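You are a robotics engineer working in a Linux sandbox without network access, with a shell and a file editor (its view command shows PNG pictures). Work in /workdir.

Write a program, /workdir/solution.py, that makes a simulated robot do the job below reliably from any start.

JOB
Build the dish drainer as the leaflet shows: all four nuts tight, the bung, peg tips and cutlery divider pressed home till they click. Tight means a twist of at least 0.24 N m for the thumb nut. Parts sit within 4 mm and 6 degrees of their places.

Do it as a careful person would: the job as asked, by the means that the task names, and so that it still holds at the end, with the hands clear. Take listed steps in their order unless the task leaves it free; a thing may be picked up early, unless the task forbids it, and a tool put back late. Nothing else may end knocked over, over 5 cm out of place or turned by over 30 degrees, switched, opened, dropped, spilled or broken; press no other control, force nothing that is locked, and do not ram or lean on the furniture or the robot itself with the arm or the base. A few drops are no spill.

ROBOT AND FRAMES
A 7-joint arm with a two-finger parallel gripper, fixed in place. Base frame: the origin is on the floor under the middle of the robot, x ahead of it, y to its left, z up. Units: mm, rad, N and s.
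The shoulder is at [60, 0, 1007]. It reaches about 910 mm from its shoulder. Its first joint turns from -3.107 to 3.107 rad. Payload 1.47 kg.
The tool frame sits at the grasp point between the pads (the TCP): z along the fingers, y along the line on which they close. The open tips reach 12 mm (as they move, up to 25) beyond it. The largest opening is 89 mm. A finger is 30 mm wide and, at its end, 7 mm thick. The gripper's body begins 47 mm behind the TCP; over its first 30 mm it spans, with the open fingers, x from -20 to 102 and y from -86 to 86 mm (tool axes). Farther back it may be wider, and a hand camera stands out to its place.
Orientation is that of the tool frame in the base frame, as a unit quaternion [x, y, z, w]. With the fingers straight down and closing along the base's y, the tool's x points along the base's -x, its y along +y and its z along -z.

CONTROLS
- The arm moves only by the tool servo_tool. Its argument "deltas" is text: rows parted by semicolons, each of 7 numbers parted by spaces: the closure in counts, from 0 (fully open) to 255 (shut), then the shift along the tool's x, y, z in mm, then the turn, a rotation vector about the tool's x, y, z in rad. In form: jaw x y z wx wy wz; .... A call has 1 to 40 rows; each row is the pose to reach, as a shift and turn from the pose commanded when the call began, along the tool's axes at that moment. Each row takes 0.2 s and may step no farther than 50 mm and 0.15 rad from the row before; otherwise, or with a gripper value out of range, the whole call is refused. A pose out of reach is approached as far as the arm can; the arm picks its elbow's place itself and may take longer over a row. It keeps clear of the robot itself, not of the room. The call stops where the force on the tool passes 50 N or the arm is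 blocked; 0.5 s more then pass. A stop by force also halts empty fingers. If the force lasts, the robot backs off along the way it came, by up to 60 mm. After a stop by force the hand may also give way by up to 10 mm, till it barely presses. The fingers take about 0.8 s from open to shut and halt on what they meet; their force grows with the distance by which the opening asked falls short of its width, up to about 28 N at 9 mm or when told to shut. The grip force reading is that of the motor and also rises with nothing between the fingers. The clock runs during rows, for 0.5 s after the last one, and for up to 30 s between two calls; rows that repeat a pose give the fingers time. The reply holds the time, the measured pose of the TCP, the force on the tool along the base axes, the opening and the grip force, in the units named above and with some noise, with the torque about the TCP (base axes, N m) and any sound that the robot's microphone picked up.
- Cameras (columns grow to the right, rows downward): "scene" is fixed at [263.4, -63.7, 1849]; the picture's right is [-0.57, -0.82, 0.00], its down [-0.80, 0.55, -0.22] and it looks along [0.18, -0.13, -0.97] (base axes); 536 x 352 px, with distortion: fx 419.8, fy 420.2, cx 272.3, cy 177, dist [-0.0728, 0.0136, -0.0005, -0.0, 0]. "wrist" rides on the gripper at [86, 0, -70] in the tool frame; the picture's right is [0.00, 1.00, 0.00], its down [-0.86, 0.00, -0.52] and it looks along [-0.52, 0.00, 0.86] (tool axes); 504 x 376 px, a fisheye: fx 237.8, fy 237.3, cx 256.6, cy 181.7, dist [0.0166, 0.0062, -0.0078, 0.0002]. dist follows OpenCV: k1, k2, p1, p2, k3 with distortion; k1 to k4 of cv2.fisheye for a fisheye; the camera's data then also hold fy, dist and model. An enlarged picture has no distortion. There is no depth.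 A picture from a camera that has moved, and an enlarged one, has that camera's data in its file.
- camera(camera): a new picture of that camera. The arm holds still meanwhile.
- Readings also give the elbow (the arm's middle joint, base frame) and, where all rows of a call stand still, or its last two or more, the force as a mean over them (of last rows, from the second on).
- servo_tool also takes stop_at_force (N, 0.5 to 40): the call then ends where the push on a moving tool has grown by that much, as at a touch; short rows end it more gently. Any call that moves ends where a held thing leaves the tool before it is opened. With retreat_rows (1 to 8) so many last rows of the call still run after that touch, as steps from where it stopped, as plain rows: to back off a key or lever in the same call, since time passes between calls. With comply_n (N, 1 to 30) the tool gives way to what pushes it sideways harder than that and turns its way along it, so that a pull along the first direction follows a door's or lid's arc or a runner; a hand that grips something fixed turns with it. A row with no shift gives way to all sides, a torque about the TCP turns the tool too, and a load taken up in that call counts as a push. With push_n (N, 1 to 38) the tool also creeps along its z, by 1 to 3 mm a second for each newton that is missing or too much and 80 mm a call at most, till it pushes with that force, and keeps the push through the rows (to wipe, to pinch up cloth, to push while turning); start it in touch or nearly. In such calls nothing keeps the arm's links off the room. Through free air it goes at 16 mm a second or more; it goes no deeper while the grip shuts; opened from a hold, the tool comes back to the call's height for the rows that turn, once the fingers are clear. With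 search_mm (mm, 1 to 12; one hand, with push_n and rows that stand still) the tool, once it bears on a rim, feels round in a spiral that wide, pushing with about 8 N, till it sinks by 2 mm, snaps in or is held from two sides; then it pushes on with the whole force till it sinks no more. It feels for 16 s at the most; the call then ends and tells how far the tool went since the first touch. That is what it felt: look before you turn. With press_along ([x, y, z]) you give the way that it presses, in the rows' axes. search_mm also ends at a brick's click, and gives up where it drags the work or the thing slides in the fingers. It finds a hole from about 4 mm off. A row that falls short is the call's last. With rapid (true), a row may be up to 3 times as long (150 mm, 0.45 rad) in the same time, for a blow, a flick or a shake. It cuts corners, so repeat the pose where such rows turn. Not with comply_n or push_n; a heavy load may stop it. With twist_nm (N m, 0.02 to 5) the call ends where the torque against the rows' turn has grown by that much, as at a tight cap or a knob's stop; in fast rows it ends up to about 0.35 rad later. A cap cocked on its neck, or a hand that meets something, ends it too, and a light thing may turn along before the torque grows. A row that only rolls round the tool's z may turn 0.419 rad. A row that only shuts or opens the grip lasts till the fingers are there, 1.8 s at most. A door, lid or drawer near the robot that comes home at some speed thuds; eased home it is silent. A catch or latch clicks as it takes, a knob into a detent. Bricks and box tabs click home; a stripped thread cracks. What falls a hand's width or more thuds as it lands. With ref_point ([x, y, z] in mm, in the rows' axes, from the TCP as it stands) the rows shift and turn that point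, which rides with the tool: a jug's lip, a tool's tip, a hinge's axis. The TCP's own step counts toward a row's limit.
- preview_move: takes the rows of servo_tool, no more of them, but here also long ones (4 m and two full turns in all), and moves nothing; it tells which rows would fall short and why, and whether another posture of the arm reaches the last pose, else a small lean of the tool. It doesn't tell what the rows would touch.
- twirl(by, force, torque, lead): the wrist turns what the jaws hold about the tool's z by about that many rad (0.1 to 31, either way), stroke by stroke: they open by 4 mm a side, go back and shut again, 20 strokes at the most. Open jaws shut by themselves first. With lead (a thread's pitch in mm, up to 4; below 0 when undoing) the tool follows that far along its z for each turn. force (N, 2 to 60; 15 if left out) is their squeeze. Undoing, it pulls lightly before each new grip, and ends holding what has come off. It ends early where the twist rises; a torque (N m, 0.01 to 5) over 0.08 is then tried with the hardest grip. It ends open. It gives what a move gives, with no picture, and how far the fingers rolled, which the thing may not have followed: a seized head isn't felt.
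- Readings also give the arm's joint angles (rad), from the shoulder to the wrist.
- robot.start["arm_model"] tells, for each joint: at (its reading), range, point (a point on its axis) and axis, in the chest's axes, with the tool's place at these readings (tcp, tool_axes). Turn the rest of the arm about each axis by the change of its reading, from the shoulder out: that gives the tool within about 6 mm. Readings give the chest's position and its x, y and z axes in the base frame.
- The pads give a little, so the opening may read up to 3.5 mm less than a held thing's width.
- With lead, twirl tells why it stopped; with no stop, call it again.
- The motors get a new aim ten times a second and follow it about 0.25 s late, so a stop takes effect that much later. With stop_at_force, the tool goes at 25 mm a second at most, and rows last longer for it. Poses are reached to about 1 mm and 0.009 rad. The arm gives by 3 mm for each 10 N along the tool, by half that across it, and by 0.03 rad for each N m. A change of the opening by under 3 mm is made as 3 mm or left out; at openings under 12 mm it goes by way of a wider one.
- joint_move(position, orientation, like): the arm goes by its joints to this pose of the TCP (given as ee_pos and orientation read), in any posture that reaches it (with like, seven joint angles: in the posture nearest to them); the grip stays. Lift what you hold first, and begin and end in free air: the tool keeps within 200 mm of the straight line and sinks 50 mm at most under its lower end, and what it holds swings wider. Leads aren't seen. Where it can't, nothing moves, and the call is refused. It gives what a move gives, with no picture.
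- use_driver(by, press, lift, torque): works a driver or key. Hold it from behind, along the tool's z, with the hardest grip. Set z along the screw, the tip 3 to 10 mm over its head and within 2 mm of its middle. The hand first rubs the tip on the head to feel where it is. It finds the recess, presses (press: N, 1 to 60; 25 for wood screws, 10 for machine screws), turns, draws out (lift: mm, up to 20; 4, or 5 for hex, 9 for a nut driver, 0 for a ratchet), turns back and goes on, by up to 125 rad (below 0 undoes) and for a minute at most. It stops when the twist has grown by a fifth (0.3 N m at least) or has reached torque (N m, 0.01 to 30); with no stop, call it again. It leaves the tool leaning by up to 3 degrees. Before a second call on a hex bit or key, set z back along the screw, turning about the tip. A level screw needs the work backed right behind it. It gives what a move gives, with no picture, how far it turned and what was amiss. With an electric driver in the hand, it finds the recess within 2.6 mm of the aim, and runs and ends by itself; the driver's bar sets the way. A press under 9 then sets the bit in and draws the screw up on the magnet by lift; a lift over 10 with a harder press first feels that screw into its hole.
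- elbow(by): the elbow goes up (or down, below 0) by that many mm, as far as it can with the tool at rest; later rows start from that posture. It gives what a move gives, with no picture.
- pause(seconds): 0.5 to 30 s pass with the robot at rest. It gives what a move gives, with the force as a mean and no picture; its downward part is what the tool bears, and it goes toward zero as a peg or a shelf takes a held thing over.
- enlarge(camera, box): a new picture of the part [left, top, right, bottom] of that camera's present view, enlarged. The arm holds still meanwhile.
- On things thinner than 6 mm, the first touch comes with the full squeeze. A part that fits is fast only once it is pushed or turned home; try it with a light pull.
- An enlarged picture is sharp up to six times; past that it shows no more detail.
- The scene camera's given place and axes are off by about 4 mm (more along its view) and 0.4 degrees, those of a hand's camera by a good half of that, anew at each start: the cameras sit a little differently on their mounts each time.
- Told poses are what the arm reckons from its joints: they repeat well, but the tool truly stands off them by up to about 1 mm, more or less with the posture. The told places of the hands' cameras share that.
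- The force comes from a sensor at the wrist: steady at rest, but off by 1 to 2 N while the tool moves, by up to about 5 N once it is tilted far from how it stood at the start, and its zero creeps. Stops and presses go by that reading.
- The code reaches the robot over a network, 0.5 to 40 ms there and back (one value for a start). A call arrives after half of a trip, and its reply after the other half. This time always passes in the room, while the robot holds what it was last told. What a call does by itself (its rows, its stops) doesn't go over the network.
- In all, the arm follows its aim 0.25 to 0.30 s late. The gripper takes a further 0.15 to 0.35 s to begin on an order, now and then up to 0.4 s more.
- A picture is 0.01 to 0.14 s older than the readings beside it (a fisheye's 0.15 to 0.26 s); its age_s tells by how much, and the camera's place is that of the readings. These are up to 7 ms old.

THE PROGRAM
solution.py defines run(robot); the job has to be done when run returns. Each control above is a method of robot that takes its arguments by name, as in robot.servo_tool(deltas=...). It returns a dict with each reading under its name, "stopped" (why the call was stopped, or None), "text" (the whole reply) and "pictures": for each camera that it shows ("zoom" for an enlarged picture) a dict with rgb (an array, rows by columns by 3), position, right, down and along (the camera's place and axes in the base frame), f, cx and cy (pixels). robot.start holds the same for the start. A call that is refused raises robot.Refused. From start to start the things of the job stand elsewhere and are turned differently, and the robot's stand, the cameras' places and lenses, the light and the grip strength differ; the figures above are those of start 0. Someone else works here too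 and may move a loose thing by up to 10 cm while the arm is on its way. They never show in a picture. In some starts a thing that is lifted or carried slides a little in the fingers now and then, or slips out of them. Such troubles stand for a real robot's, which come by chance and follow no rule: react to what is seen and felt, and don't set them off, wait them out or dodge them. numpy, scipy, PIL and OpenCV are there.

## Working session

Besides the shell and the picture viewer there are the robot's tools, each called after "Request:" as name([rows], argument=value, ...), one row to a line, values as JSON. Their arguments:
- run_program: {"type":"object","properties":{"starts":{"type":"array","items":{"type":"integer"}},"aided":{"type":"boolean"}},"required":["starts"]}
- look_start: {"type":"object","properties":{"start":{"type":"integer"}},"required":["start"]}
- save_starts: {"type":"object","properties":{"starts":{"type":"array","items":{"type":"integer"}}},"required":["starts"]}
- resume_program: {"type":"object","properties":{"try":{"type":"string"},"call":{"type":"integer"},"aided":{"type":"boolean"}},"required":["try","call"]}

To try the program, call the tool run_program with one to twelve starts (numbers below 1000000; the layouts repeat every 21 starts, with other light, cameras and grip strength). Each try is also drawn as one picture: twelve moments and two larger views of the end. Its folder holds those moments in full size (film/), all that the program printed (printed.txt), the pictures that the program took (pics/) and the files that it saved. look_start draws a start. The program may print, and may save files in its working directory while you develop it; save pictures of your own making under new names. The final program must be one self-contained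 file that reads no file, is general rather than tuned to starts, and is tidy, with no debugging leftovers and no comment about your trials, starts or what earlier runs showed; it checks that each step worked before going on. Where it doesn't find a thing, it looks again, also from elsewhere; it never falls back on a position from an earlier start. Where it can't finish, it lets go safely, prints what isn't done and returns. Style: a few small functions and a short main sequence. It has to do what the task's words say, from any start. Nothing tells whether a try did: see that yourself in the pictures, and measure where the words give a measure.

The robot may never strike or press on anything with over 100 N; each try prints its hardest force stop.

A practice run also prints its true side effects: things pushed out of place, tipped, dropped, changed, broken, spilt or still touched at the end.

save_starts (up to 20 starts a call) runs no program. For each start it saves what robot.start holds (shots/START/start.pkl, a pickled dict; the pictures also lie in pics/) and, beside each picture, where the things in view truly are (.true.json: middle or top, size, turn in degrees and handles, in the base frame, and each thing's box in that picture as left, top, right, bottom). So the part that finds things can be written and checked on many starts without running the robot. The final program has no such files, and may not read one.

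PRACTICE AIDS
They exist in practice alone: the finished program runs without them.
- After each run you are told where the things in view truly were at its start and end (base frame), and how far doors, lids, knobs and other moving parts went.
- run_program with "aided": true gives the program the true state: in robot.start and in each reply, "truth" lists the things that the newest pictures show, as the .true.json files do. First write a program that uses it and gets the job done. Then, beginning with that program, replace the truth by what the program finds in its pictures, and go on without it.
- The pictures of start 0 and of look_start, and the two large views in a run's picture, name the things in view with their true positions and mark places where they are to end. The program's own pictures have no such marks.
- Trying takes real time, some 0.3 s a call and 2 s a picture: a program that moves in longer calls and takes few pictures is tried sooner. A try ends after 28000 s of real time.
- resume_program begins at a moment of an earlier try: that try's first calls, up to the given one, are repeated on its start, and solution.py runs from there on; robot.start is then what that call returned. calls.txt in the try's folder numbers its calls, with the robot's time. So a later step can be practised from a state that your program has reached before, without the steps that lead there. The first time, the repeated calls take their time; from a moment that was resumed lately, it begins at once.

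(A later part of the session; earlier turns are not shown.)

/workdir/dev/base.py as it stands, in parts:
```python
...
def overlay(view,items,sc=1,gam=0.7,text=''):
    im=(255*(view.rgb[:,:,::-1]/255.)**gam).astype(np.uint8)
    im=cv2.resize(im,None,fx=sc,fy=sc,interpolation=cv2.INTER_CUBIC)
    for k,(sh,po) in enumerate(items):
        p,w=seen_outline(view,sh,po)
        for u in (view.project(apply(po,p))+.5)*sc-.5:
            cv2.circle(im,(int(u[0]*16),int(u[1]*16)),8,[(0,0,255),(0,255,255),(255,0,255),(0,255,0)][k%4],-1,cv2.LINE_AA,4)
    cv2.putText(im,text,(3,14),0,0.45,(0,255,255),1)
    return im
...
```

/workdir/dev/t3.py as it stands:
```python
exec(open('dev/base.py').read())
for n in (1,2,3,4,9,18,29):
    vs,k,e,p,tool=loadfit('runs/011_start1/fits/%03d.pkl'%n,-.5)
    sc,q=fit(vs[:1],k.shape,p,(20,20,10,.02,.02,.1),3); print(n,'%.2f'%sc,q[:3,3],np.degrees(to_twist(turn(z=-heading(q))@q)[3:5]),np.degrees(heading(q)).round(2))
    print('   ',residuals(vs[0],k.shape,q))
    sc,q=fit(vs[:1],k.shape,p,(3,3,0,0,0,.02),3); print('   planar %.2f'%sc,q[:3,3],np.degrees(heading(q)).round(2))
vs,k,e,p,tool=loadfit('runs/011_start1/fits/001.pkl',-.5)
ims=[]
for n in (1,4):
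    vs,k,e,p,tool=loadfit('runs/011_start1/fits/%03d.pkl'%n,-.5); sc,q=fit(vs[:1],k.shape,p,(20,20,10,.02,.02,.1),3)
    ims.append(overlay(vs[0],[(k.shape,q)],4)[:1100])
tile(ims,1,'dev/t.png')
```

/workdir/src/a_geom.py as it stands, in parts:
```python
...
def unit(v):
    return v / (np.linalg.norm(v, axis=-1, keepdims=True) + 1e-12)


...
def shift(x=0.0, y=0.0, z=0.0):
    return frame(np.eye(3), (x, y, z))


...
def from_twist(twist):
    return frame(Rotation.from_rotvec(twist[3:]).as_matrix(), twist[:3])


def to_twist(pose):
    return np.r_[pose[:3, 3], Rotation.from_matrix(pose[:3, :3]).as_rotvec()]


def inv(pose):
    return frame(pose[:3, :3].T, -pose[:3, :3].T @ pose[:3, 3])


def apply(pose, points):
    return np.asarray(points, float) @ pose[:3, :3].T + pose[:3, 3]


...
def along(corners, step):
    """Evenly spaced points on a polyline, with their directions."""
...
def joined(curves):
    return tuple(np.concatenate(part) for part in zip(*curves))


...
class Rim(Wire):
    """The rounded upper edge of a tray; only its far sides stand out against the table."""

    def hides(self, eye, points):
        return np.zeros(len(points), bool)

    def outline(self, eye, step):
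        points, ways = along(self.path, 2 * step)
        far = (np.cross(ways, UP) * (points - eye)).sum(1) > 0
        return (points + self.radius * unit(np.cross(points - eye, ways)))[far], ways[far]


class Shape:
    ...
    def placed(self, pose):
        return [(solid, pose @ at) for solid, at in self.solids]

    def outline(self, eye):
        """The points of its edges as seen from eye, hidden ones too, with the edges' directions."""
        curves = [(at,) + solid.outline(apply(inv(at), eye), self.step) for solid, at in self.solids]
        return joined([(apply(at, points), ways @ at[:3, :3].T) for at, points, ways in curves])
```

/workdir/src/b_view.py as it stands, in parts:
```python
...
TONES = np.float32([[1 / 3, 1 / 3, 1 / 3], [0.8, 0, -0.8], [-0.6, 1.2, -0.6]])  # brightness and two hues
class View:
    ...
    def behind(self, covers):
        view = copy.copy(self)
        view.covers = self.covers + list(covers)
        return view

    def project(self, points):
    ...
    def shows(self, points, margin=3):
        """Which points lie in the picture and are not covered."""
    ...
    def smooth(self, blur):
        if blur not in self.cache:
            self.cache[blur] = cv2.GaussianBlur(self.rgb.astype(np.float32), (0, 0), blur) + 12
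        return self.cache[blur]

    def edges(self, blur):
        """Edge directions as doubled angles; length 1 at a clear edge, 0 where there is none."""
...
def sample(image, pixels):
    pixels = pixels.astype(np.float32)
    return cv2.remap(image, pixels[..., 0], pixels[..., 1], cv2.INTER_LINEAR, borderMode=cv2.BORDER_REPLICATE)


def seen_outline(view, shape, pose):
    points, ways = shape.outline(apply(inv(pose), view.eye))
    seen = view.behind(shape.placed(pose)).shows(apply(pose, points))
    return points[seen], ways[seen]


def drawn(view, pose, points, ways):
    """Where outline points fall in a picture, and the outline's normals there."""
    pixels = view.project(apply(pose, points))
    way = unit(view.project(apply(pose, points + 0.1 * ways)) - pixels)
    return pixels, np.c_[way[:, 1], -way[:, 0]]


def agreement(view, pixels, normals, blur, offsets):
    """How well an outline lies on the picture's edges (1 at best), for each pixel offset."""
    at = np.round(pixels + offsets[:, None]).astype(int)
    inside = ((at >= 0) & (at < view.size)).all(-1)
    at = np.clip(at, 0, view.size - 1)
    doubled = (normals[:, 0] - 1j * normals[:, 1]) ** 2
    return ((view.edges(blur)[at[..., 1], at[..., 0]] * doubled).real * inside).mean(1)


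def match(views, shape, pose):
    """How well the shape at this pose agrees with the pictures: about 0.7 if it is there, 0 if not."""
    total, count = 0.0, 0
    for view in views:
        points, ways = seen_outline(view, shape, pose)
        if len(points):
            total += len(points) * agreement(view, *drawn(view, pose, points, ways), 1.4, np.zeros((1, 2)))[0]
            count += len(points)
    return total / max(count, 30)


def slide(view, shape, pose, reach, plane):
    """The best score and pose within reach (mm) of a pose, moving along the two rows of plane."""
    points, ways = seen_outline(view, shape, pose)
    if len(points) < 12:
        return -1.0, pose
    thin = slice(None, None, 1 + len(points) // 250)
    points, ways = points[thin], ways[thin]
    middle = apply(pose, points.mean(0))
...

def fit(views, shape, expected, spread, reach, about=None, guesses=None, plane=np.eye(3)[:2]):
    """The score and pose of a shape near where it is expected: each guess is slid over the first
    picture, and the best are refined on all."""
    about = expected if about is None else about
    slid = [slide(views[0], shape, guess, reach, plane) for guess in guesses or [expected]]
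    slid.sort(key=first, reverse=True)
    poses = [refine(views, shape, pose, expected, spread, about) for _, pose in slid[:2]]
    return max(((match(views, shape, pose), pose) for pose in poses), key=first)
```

View /workdir/dev/t.png

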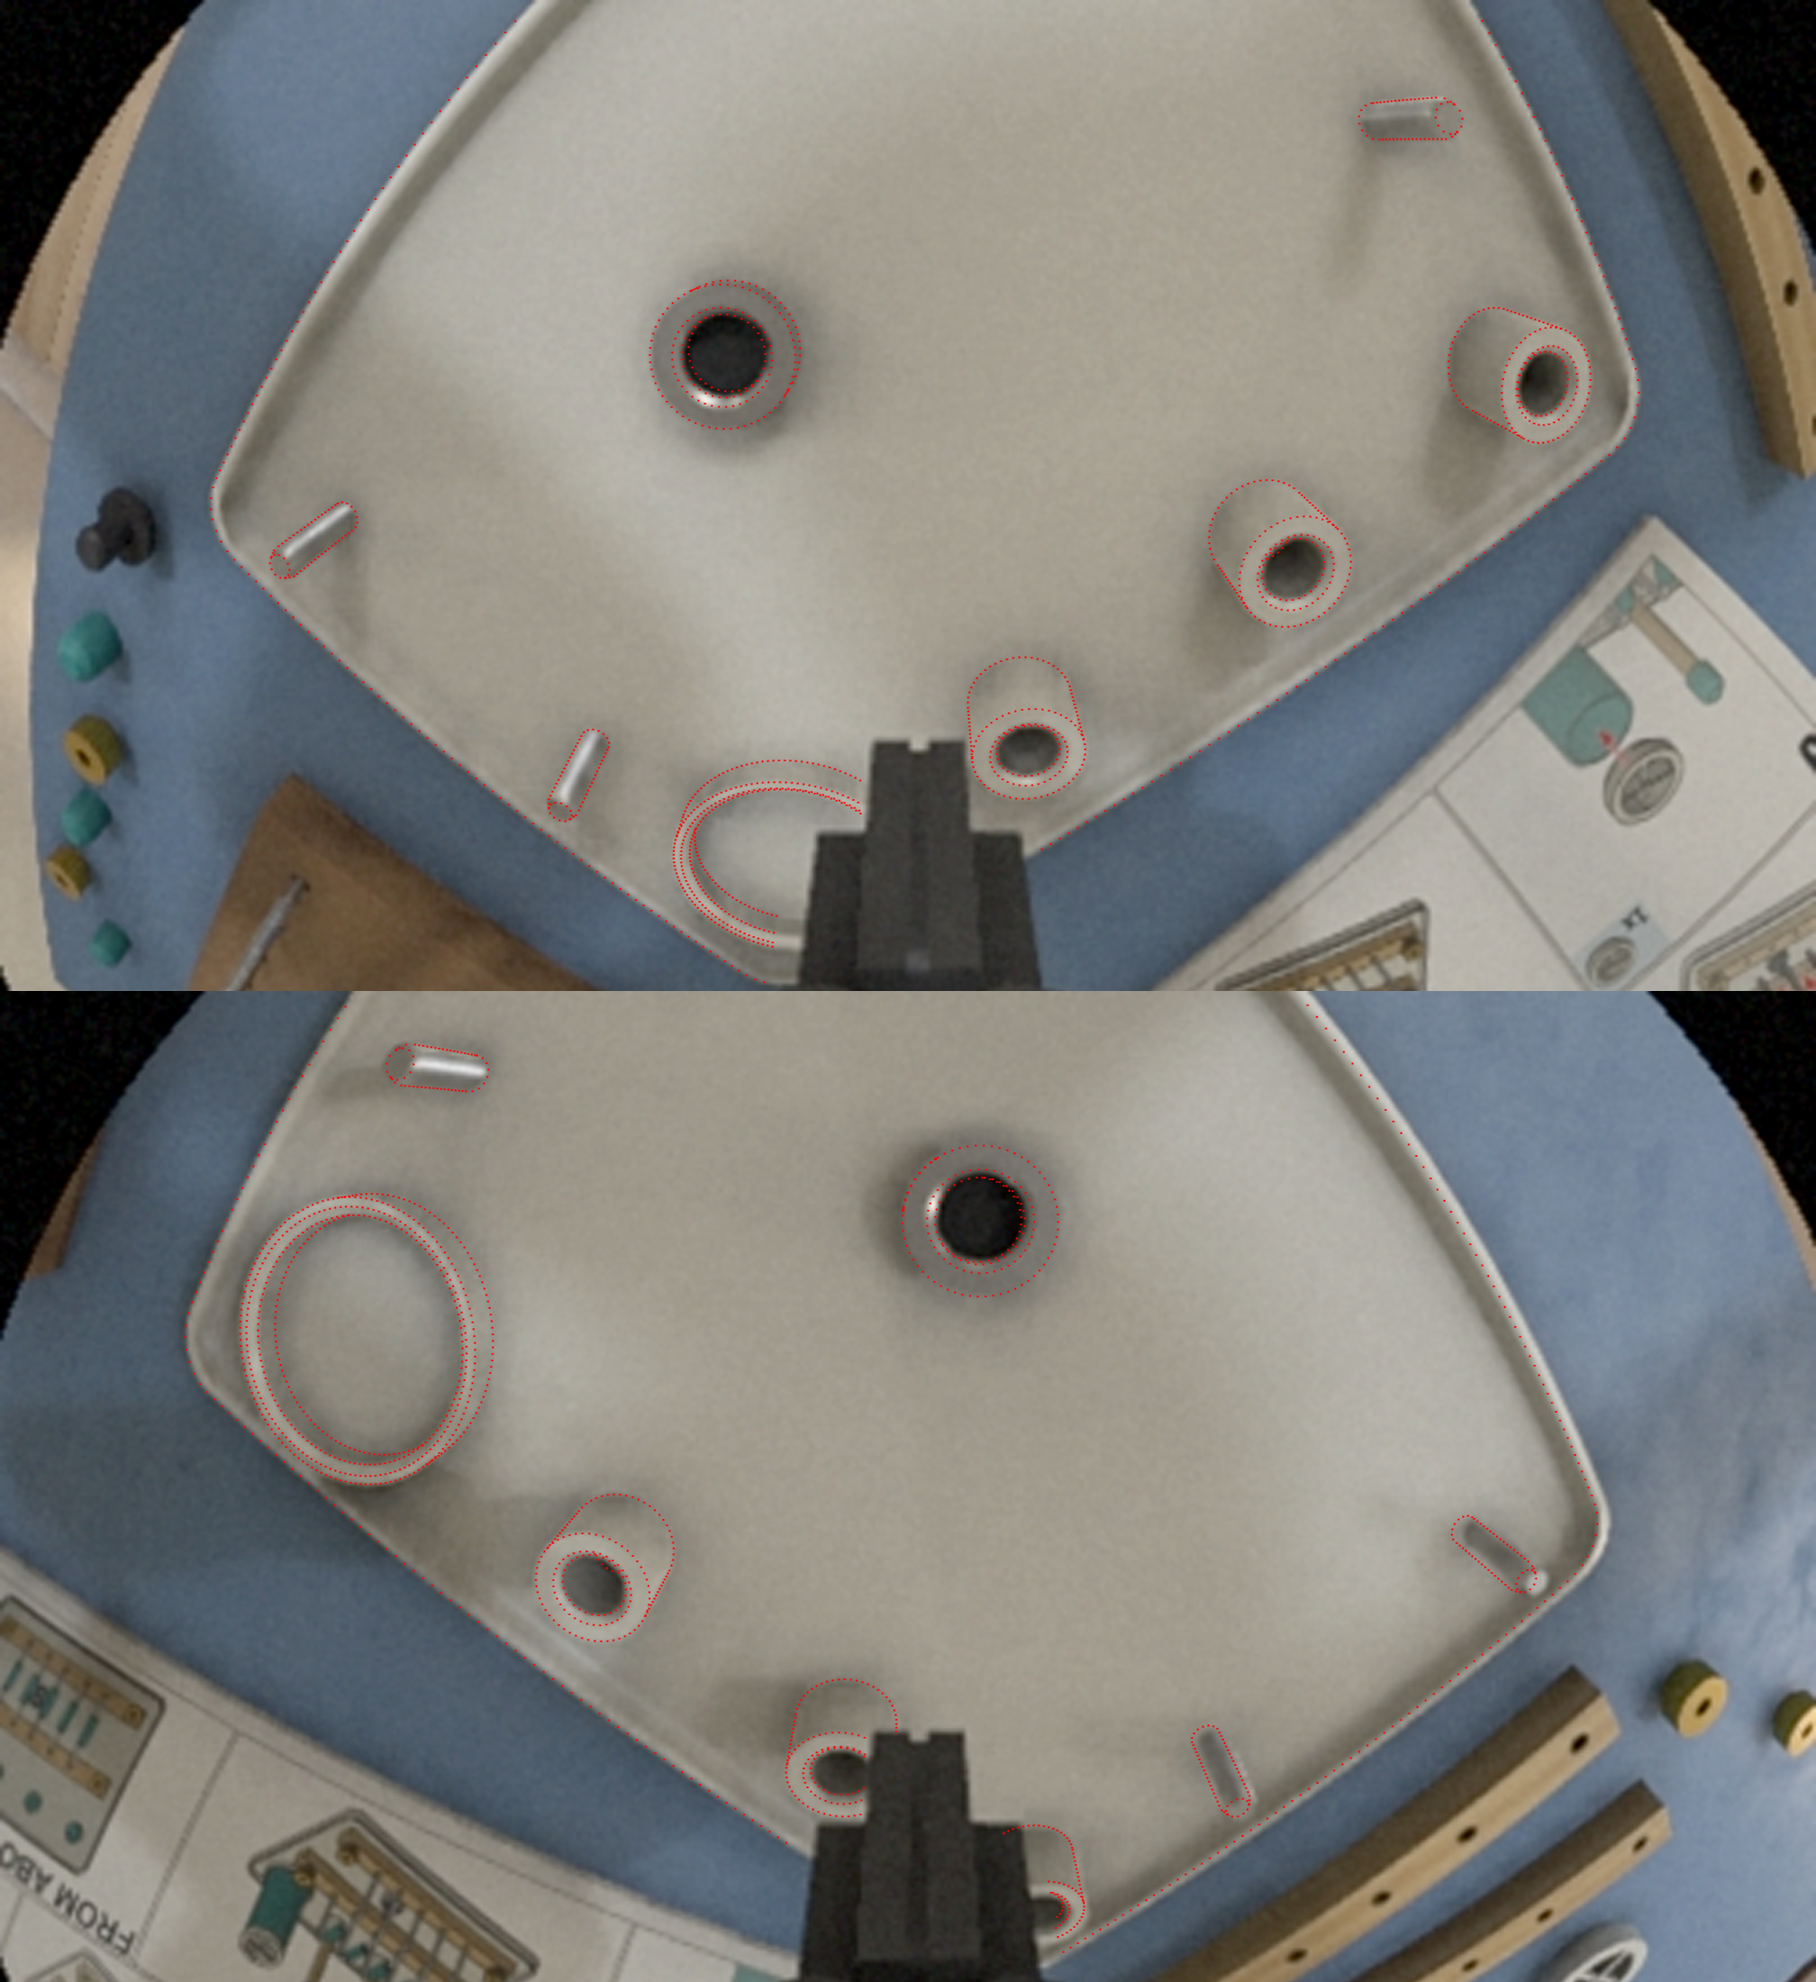

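```bash
cd /workdir && python3 - <<'EOF'
s=open('src/a_geom.py').read()
s=s.replace('''        """The points of its edges as seen from eye, hidden ones too, with the edges' directions."""
        curves = [(at,) + solid.outline(apply(inv(at), eye), self.step) for solid, at in self.solids]
        return joined([(apply(at, points), ways @ at[:3, :3].T) for at, points, ways in curves])
''','''        """The points of its edges as seen from eye, hidden ones too; their directions; which are on a rim."""
        curves = [(solid, at) + solid.outline(apply(inv(at), eye), self.step) for solid, at in self.solids]
        return joined([(apply(at, points), ways @ at[:3, :3].T, np.full(len(points), isinstance(solid, Rim)))
                       for solid, at, points, ways in curves])
''').replace("points, ways = along(self.path, 2 * step)","points, ways = along(self.path, 0.7 * step)")
s=s.replace('"""The rounded upper edge of a tray; only its far sides stand out against the table."""','"""The rounded upper edge of a tray, anticlockwise; its far sides stand out against the blue table."""')
open('src/a_geom.py','w').write(s)
s=open('src/b_view.py').read()
a=s.index('def seen_outline')
s=s[:a]+'''def seen_outline(view, shape, pose):
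    outline = shape.outline(apply(inv(pose), view.eye))
    seen = view.behind(shape.placed(pose)).shows(apply(pose, outline[0]))
    return [column[seen] for column in outline]


def drawn(view, pose, points, ways):
    """Where outline points fall in a picture, and the outline's normals there."""
    pixels = view.project(apply(pose, points))
    way = unit(view.project(apply(pose, points + 0.1 * ways)) - pixels)
    return pixels, np.c_[way[:, 1], -way[:, 0]]


def agreement(view, pixels, normals, blur):
    """How well an outline lies on the picture's edges: 1 at best."""
    at = np.round(pixels).astype(int)
    inside = ((at >= 0) & (at < view.size)).all(-1)
    at = np.clip(at, 0, view.size - 1)
    doubled = (normals[:, 0] - 1j * normals[:, 1]) ** 2
    return ((view.edges(blur)[at[..., 1], at[..., 0]] * doubled).real * inside).mean(-1)


def match(views, shape, pose):
    """How well the shape at this pose agrees with the pictures: about 0.7 if it is there, 0 if not."""
    total, count = 0.0, 0
    for view in views:
        points, ways, _ = seen_outline(view, shape, pose)
        if len(points):
            total += len(points) * agreement(view, *drawn(view, pose, points, ways), 1.4)
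            count += len(points)
    return total / max(count, 30)


def slide(view, shape, pose, reach, plane):
    """The best score and pose within reach (mm) of a pose, moving along the two rows of plane."""
    points, ways, _ = seen_outline(view, shape, pose)
    if len(points) < 12:
        return -1.0, pose
    thin = slice(None, None, 1 + len(points) // 400)
    pixels, normals = drawn(view, pose, points[thin], ways[thin])
    gain = np.array([view.project(apply(pose, points[thin]) + axis) - pixels for axis in plane])
    scale = np.median(np.linalg.norm(gain, axis=2).max(0))
    pace = float(np.clip(np.round(reach * scale / 20), 1, 4))
    count = np.ceil(reach * scale / pace)
    line = np.arange(-count, count + 1) * pace / scale
    moves = np.stack(np.meshgrid(line, line), -1).reshape(-1, 2)
    moves = moves[np.linalg.norm(moves, axis=1) <= reach]
    scores = agreement(view, pixels + np.tensordot(moves, gain, 1), normals, 1.0 + 0.5 * pace)
    return scores.max(), shift(*(moves[scores.argmax()] @ plane)) @ pose


def nearest_edges(view, pixels, normals, rim, span):
    """For each outline pixel: how far along its normal an edge lies, and how clear it is (0 to 1)."""
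    line = np.arange(-span - 1, span + 1.01, 0.5)
    colours = sample(view.smooth(1.0), pixels[:, None] + normals[:, None] * line[:, None])
    tones = colours / colours.mean(1, keepdims=True) @ TONES.T
    change = tones[:, 2:] - tones[:, :-2]
    reddening = colours[:, 2:] - colours[:, :-2]
    reddening = (reddening[..., 0] - 0.75 * reddening[..., 2]) / colours.mean((1, 2))[:, None]
    slope = np.where(rim[:, None], np.maximum(reddening - 0.03, 0), np.linalg.norm(change, axis=2))
    left, mid, right = slope[:, :-2], slope[:, 1:-1], slope[:, 2:]
    clear = mid ** 2 / (mid ** 2 + 0.025 ** 2) * ((mid >= left) & (mid > right))
    best = np.arange(len(mid)), (clear * np.exp(-(line[2:-2] / span) ** 2)).argmax(1)
    bend = np.minimum((left - 2 * mid + right)[best], -1e-6)
    return line[2:-2][best[1]] + np.clip(0.25 * (left - right)[best] / bend, -0.25, 0.25), clear[best]


def refine(views, shape, pose, expected, spread, about, spans=(8, 6, 5, 4, 3, 2.5, 2, 2)):
    """Pulls a pose onto the pictures' edges. It may differ from `expected` by about `spread`
    (three shifts and three turns, in the frame `about`)."""
    spread = np.maximum(spread, 1e-5)
    twist = to_twist(inv(about) @ pose @ inv(expected) @ about)
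    for k, span in enumerate(spans):
        if k % 3 == 0:
            outlines = [[view] + seen_outline(view, shape, pose) for view in views]
        rows, gaps, weights = [], [], []
        for view, points, ways, rim in outlines:
            if len(points) < 6:
                continue
            pixels, normals = drawn(view, pose, points, ways)
            gap, clear = nearest_edges(view, pixels, normals, rim, span)
            places = apply(pose, points)
            gain = np.stack([((view.project(places + 0.1 * axis) - pixels) * normals).sum(1) * 10
                             for axis in about[:3, :3].T], 1)
            rows.append(np.c_[gain, np.cross(apply(inv(about), places) - twist[:3], gain)])
            gaps.append(gap)
            weights.append(clear * np.where(rim, 3, 1))
        if not rows:
            break
        rows, gaps, weights = np.vstack(rows), np.concatenate(gaps), np.concatenate(weights)
        weights *= 60 / max(len(gaps), 60)
        step = np.zeros(6)
        for _ in range(4):
            weight = weights / (1 + ((gaps - rows @ step) / (0.35 * span)) ** 2)
            step = np.linalg.solve(rows.T @ (rows * weight[:, None]) + np.diag(spread ** -2.0),
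                                   rows.T @ (gaps * weight) - twist / spread ** 2)
        twist = twist + step
        pose = about @ from_twist(twist) @ inv(about) @ expected
    return pose


'''+s[s.index('def fit('):]
open('src/b_view.py','w').write(s)
EOF
sed -i 's/p,w=seen_outline/p,w,_=seen_outline/' dev/base.py dev/hooks.py
python3 dev/t3.py
```

```text
1 0.78 [424.16 306.46 742.61] [-0.01 -0.12] -51.96
    [(0, 644, [-0.1, -0.0]), (1, 303, [0.2, -0.2]), (2, 194, [0.0, 0.2]), (3, 61, [0.2, 0.2]), (4, 60, [0.1, 0.7]), (6, 60, [0.0, 0.3]), (7, 174, [-0.1, 0.1]), (8, 178, [-0.0, 0.1]), (9, 175, [0.3, -0.0])]
   planar 0.78 [424.26 306.55 742.48] -52.0
2 0.81 [427.3  309.97 742.53] [-0.05  0.21] -51.92
    [(0, 644, [0.0, -0.0]), (1, 531, [-0.2, -0.2]), (2, 194, [-0.1, 0.0]), (3, 12, [1.4, 2.4]), (4, 60, [0.1, 0.3]), (5, 60, [-0.0, 0.4]), (8, 99, [0.2, 0.2]), (9, 183, [0.1, 0.1])]
   planar 0.72 [427.18 307.9  740.28] -51.03
3 0.84 [430.45 307.   742.65] [0.18 0.34] -52.0
    [(0, 646, [-0.0, -0.0]), (2, 195, [0.1, 0.2]), (3, 60, [-0.1, 0.2]), (4, 32, [0.8, 0.4]), (6, 60, [0.2, -0.1]), (7, 174, [0.0, -0.1]), (8, 182, [0.0, -0.1]), (9, 173, [0.0, -0.0])]
   planar 0.75 [428.76 307.33 741.35] -52.8
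4 0.79 [427.51 304.1  742.74] [ 0.24 -0.02] -51.91
    [(0, 635, [-0.0, 0.0]), (1, 531, [-0.0, -0.1]), (2, 166, [-0.2, 0.0]), (3, 60, [0.2, -0.3]), (4, 61, [-0.2, 0.1]), (5, 60, [-0.1, 0.1]), (7, 78, [0.4, 0.2]), (8, 124, [0.1, 0.1]), (9, 179, [0.2, -0.1])]
   planar 0.62 [428.31 308.72 738.83] -51.66
9 0.70 [428.69 306.02 742.78] [-0.07  0.35] -52.01
    [(0, 347, [-0.0, -0.1]), (1, 275, [0.1, 0.0]), (2, 170, [-0.1, 0.3]), (3, 59, [0.3, -0.0]), (4, 59, [0.4, -0.1]), (5, 59, [0.1, 0.1]), (6, 59, [0.6, -0.3]), (7, 14, [1.7, 0.4]), (8, 123, [-0.0, -0.1]), (9, 85, [-0.0, 0.0])]
   planar 0.65 [429.41 305.06 740.82] -52.09
18 0.66 [427.  305.9 742.4] [0.27 0.3 ] -51.99
    [(0, 458, [-0.5, 0.0]), (1, 330, [0.0, -0.0]), (2, 194, [0.1, 0.1]), (3, 59, [-4.6, -1.1]), (6, 30, [-0.1, -0.3]), (8, 128, [0.1, -0.1]), (9, 179, [0.0, 0.0])]
   planar 0.65 [427.51 306.86 741.01] -52.13
29 0.67 [427.6  308.15 742.51] [-0.06 -0.12] -52.09
    [(0, 400, [0.1, 0.0]), (1, 296, [-0.6, -0.2]), (2, 194, [0.4, -1.5]), (3, 37, [0.3, 0.2]), (6, 59, [-0.9, 0.5]), (7, 11, [2.9, 1.6]), (8, 169, [0.1, -0.0]), (9, 167, [-0.1, -0.1])]
   planar 0.65 [428.66 307.63 741.19] -51.5
```

```bash
cd /workdir && ls && wc -l src/*.py dev/*.py && cat src/a_geom.py
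```

```text
dev
pics
runs
shots
solution.py
src
start0
  233 src/a_geom.py
  183 src/b_view.py
   82 src/c_kit.py
   83 src/d_spot.py
  152 src/e_arm.py
  136 src/f_bench.py
  124 src/g_pick.py
   26 dev/base.py
   44 dev/cal.py
   36 dev/cal1.py
   36 dev/cal2.py
   12 dev/cal3.py
   36 dev/cal4.py
   35 dev/cal5.py
   17 dev/cal6.py
    7 dev/cal7.py
   32 dev/chk.py
   24 dev/chk2.py
   21 dev/col.py
   19 dev/e1.py
   38 dev/e2.py
   40 dev/e3.py
   19 dev/e4.py
   11 dev/e5.py
   15 dev/e6.py
   66 dev/hooks.py
   71 dev/lib0.py
   15 dev/ltile.py
   15 dev/mont.py
   16 dev/stats.py
   18 dev/t1.py
   16 dev/t2.py
   12 dev/t3.py
   12 dev/tile.py
   16 dev/x_common.py
 1718 total
"""Builds the dish drainer: bung, rails, nuts, hoops, pegs, peg tips, cup and divider."""
import copy
import itertools
from dataclasses import dataclass

import cv2
import numpy as np
from scipy import ndimage
from scipy.optimize import least_squares
from scipy.spatial import cKDTree
from scipy.spatial.transform import Rotation

# ---------------------------------------------------------------- poses (4 x 4, mm and rad)

UP = np.array([0.0, 0.0, 1.0])
SAME = np.eye(4)


def first(entry):
    return entry[0]


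def unit(v):
    return v / (np.linalg.norm(v, axis=-1, keepdims=True) + 1e-12)


def wrap(angle, period=2 * np.pi):
    return (angle + period / 2) % period - period / 2


def frame(axes, origin):
    pose = np.eye(4)
    pose[:3, :3], pose[:3, 3] = axes, origin
    return pose


def shift(x=0.0, y=0.0, z=0.0):
    return frame(np.eye(3), (x, y, z))


def turn(x=0.0, y=0.0, z=0.0):
    return frame(Rotation.from_rotvec([x, y, z]).as_matrix(), 0)


def from_twist(twist):
    return frame(Rotation.from_rotvec(twist[3:]).as_matrix(), twist[:3])


def to_twist(pose):
    return np.r_[pose[:3, 3], Rotation.from_matrix(pose[:3, :3]).as_rotvec()]


def inv(pose):
    return frame(pose[:3, :3].T, -pose[:3, :3].T @ pose[:3, 3])


def apply(pose, points):
    return np.asarray(points, float) @ pose[:3, :3].T + pose[:3, 3]


def heading(pose):
    return np.arctan2(pose[1, 0], pose[0, 0])


def lean(pose):
    return np.arccos(np.clip(pose[2, 2], -1, 1))


def apart(a, b):
    """Level distance between two poses."""
    return np.linalg.norm(a[:2, 3] - b[:2, 3])


def along(corners, step):
    """Evenly spaced points on a polyline, with their directions."""
    corners = np.asarray(corners, float)
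    run = np.r_[0, np.cumsum(np.linalg.norm(np.diff(corners, axis=0), axis=1))]
    count = max(2, int(run[-1] / step))
    at = (np.arange(count) + 0.5) * run[-1] / count
    piece = np.clip(np.searchsorted(run, at) - 1, 0, len(corners) - 2)
    way = unit(corners[piece + 1] - corners[piece])
    return corners[piece] + way * (at - run[piece])[:, None], way


def circle(radius, z, step, centre=(0, 0)):
    angle = np.linspace(0, 2 * np.pi, max(12, int(2 * np.pi * radius / step)), endpoint=False)
    c, s = np.cos(angle), np.sin(angle)
    return np.c_[centre[0] + radius * c, centre[1] + radius * s, 0 * c + z], np.c_[-s, c, 0 * c]


def joined(curves):
    return tuple(np.concatenate(part) for part in zip(*curves))


# ---------------------------------------------------------------- solids and their outlines

class Solid:
    """A body that lies within the box from low to high."""

    def hides(self, eye, points):
        """Which points it hides from the eye."""
        ray = unit(eye - points) + 1e-9
        a, b = (self.low - points) / ray, (self.high - points) / ray
        enter = np.maximum(np.minimum(a, b).max(1), 0.6)
        leave = np.minimum(np.maximum(a, b).min(1), np.linalg.norm(eye - points, axis=1))
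        hidden = enter < leave
        if hidden.any():
            stages = enter[hidden, None] + (leave - enter)[hidden, None] * np.linspace(0, 1, 48) ** 1.5
            hidden[hidden] = self.inside(points[hidden, None] + ray[hidden, None] * stages[..., None]).any(1)
        return hidden


class Turned(Solid):
    """A solid of revolution about z, from an anticlockwise outline of (radius, z) corners."""

    def __init__(self, *profile):
        self.profile = np.array(profile, float)
        side = unit(np.roll(self.profile, -1, axis=0) - self.profile)
        self.normals = np.c_[side[:, 1], -side[:, 0]]
        radius, top = self.profile.max(0)
        self.low, self.high = np.array([-radius, -radius, self.profile[:, 1].min()]), np.array([radius, radius, top])
        cells = np.round((self.profile - [0, self.low[2] - 1]) * 10).astype(np.int32)
        section = cv2.fillPoly(np.zeros(cells.max(0)[::-1] + 10, np.uint8), [cells], 1)
        self.section = cv2.erode(section, np.ones((5, 5), np.uint8)) > 0

    def inside(self, p):
        rows, cols = self.section.shape
        row = np.clip((p[..., 2] - self.low[2] + 1) * 10 + 0.5, 0, rows - 1).astype(int)
        col = np.clip(np.hypot(p[..., 0], p[..., 1]) * 10 + 0.5, 0, cols - 1).astype(int)
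        return self.section[row, col]

    def cloud(self):
        rings = np.r_[self.profile, along(self.profile, 10)[0]]
        return np.vstack([circle(r, z, 6)[0] for r, z in rings])

    def outline(self, eye, step):
        curves, out, azimuth = [], np.hypot(eye[0], eye[1]), np.arctan2(eye[1], eye[0])
        for i, (r, z) in enumerate(self.profile):
            before, after = self.normals[i - 1], self.normals[i]
            if r > 0:
                points, ways = circle(r, z, step)
                toward = points[:, :2] @ eye[:2] / r - r
                faces = [n[0] * toward + n[1] * (eye[2] - z) > 0 for n in (before, after)]
                sharp = before[0] * after[1] - before[1] * after[0] > 0.4
                keep = faces[0] | faces[1] if sharp else faces[0] ^ faces[1]
                curves.append((points[keep], ways[keep]))
            ends = np.array([(r, z), self.profile[(i + 1) % len(self.profile)]])
            graze = after[0] * r + after[1] * (z - eye[2])
            if after[0] > 0.1 and abs(graze) < after[0] * out:
                for angle in azimuth + np.array([-1, 1]) * np.arccos(graze / (after[0] * out)):
                    line = np.c_[np.outer(ends[:, 0], [np.cos(angle), np.sin(angle)]), ends[:, 1]]
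                    curves.append(along(line, step))
        return joined(curves)


class Block(Solid):
    """A box between two corners, with upright bores of (x, radius) on its middle line."""

    def __init__(self, a, b, bores=()):
        self.low, self.high, self.bores = np.minimum(a, b).astype(float), np.maximum(a, b).astype(float), bores

    def inside(self, p):
        return ((p > self.low + 0.2) & (p < self.high - 0.2)).all(-1)

    def distance(self, p):
        """How far points lie outside the box; below 0 inside."""
        beyond = np.maximum(self.low - p, p - self.high)
        return np.linalg.norm(np.maximum(beyond, 0), axis=1) + np.minimum(beyond.max(1), 0)

    def cloud(self):
        lines = [np.linspace(a, b, 2 + int((b - a) / 10)) for a, b in zip(self.low[:2], self.high[:2])]
        return np.stack(np.meshgrid(*lines, [self.low[2], self.high[2]]), -1).reshape(-1, 3)

    def outline(self, eye, step):
        corners = np.array(list(itertools.product(*zip(self.low, self.high))))
        edges = [along([a, b], step) for a, b in itertools.combinations(corners, 2) if np.count_nonzero(a != b) == 1]
        face = self.high[2] if eye[2] > self.low[2] else self.low[2]
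        return joined(edges + [circle(r, face, step / 3, (x, 0)) for x, r in self.bores])


class Wire(Solid):
    """A round wire along a polyline."""

    def __init__(self, path, radius):
        self.path, self.radius = np.array(path, float), radius
        self.low, self.high = self.path.min(0) - radius, self.path.max(0) + radius
        self.core = cKDTree(along(path, radius / 4)[0])

    def inside(self, p):
        return np.isfinite(self.core.query(p, distance_upper_bound=self.radius - 0.2)[0])

    def cloud(self):
        points = along(self.path, 8)[0]
        return np.vstack([points + self.radius * way for way in np.r_[np.eye(3), -np.eye(3)[:2]]])

    def outline(self, eye, step):
        points, ways = along(self.path, step)
        across = np.cross(ways, unit(points - eye))
        clear = np.linalg.norm(across, axis=1) > 0.1
        points, ways, across = points[clear], ways[clear], unit(across[clear]) * self.radius
        return joined([(points + across, ways), (points - across, ways)])


class Rim(Wire):
    """The rounded upper edge of a tray, anticlockwise; its far sides stand out against the blue table."""

    def hides(self, eye, points):
        return np.zeros(len(points), bool)

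    def outline(self, eye, step):
        points, ways = along(self.path, 0.7 * step)
        far = (np.cross(ways, UP) * (points - eye)).sum(1) > 0
        return (points + self.radius * unit(np.cross(points - eye, ways)))[far], ways[far]


class Shape:
    """Solids at their poses, with the spacing of their outlines' points."""

    def __init__(self, solids, step):
        self.solids = [entry if isinstance(entry, tuple) else (entry, SAME) for entry in solids]
        self.step = step
        self.cloud = np.vstack([apply(at, solid.cloud()) for solid, at in self.solids])

    def placed(self, pose):
        return [(solid, pose @ at) for solid, at in self.solids]

    def outline(self, eye):
        """The points of its edges as seen from eye, hidden ones too; their directions; which are on a rim."""
        curves = [(solid, at) + solid.outline(apply(inv(at), eye), self.step) for solid, at in self.solids]
        return joined([(apply(at, points), ways @ at[:3, :3].T, np.full(len(points), isinstance(solid, Rim)))
                       for solid, at, points, ways in curves])
```

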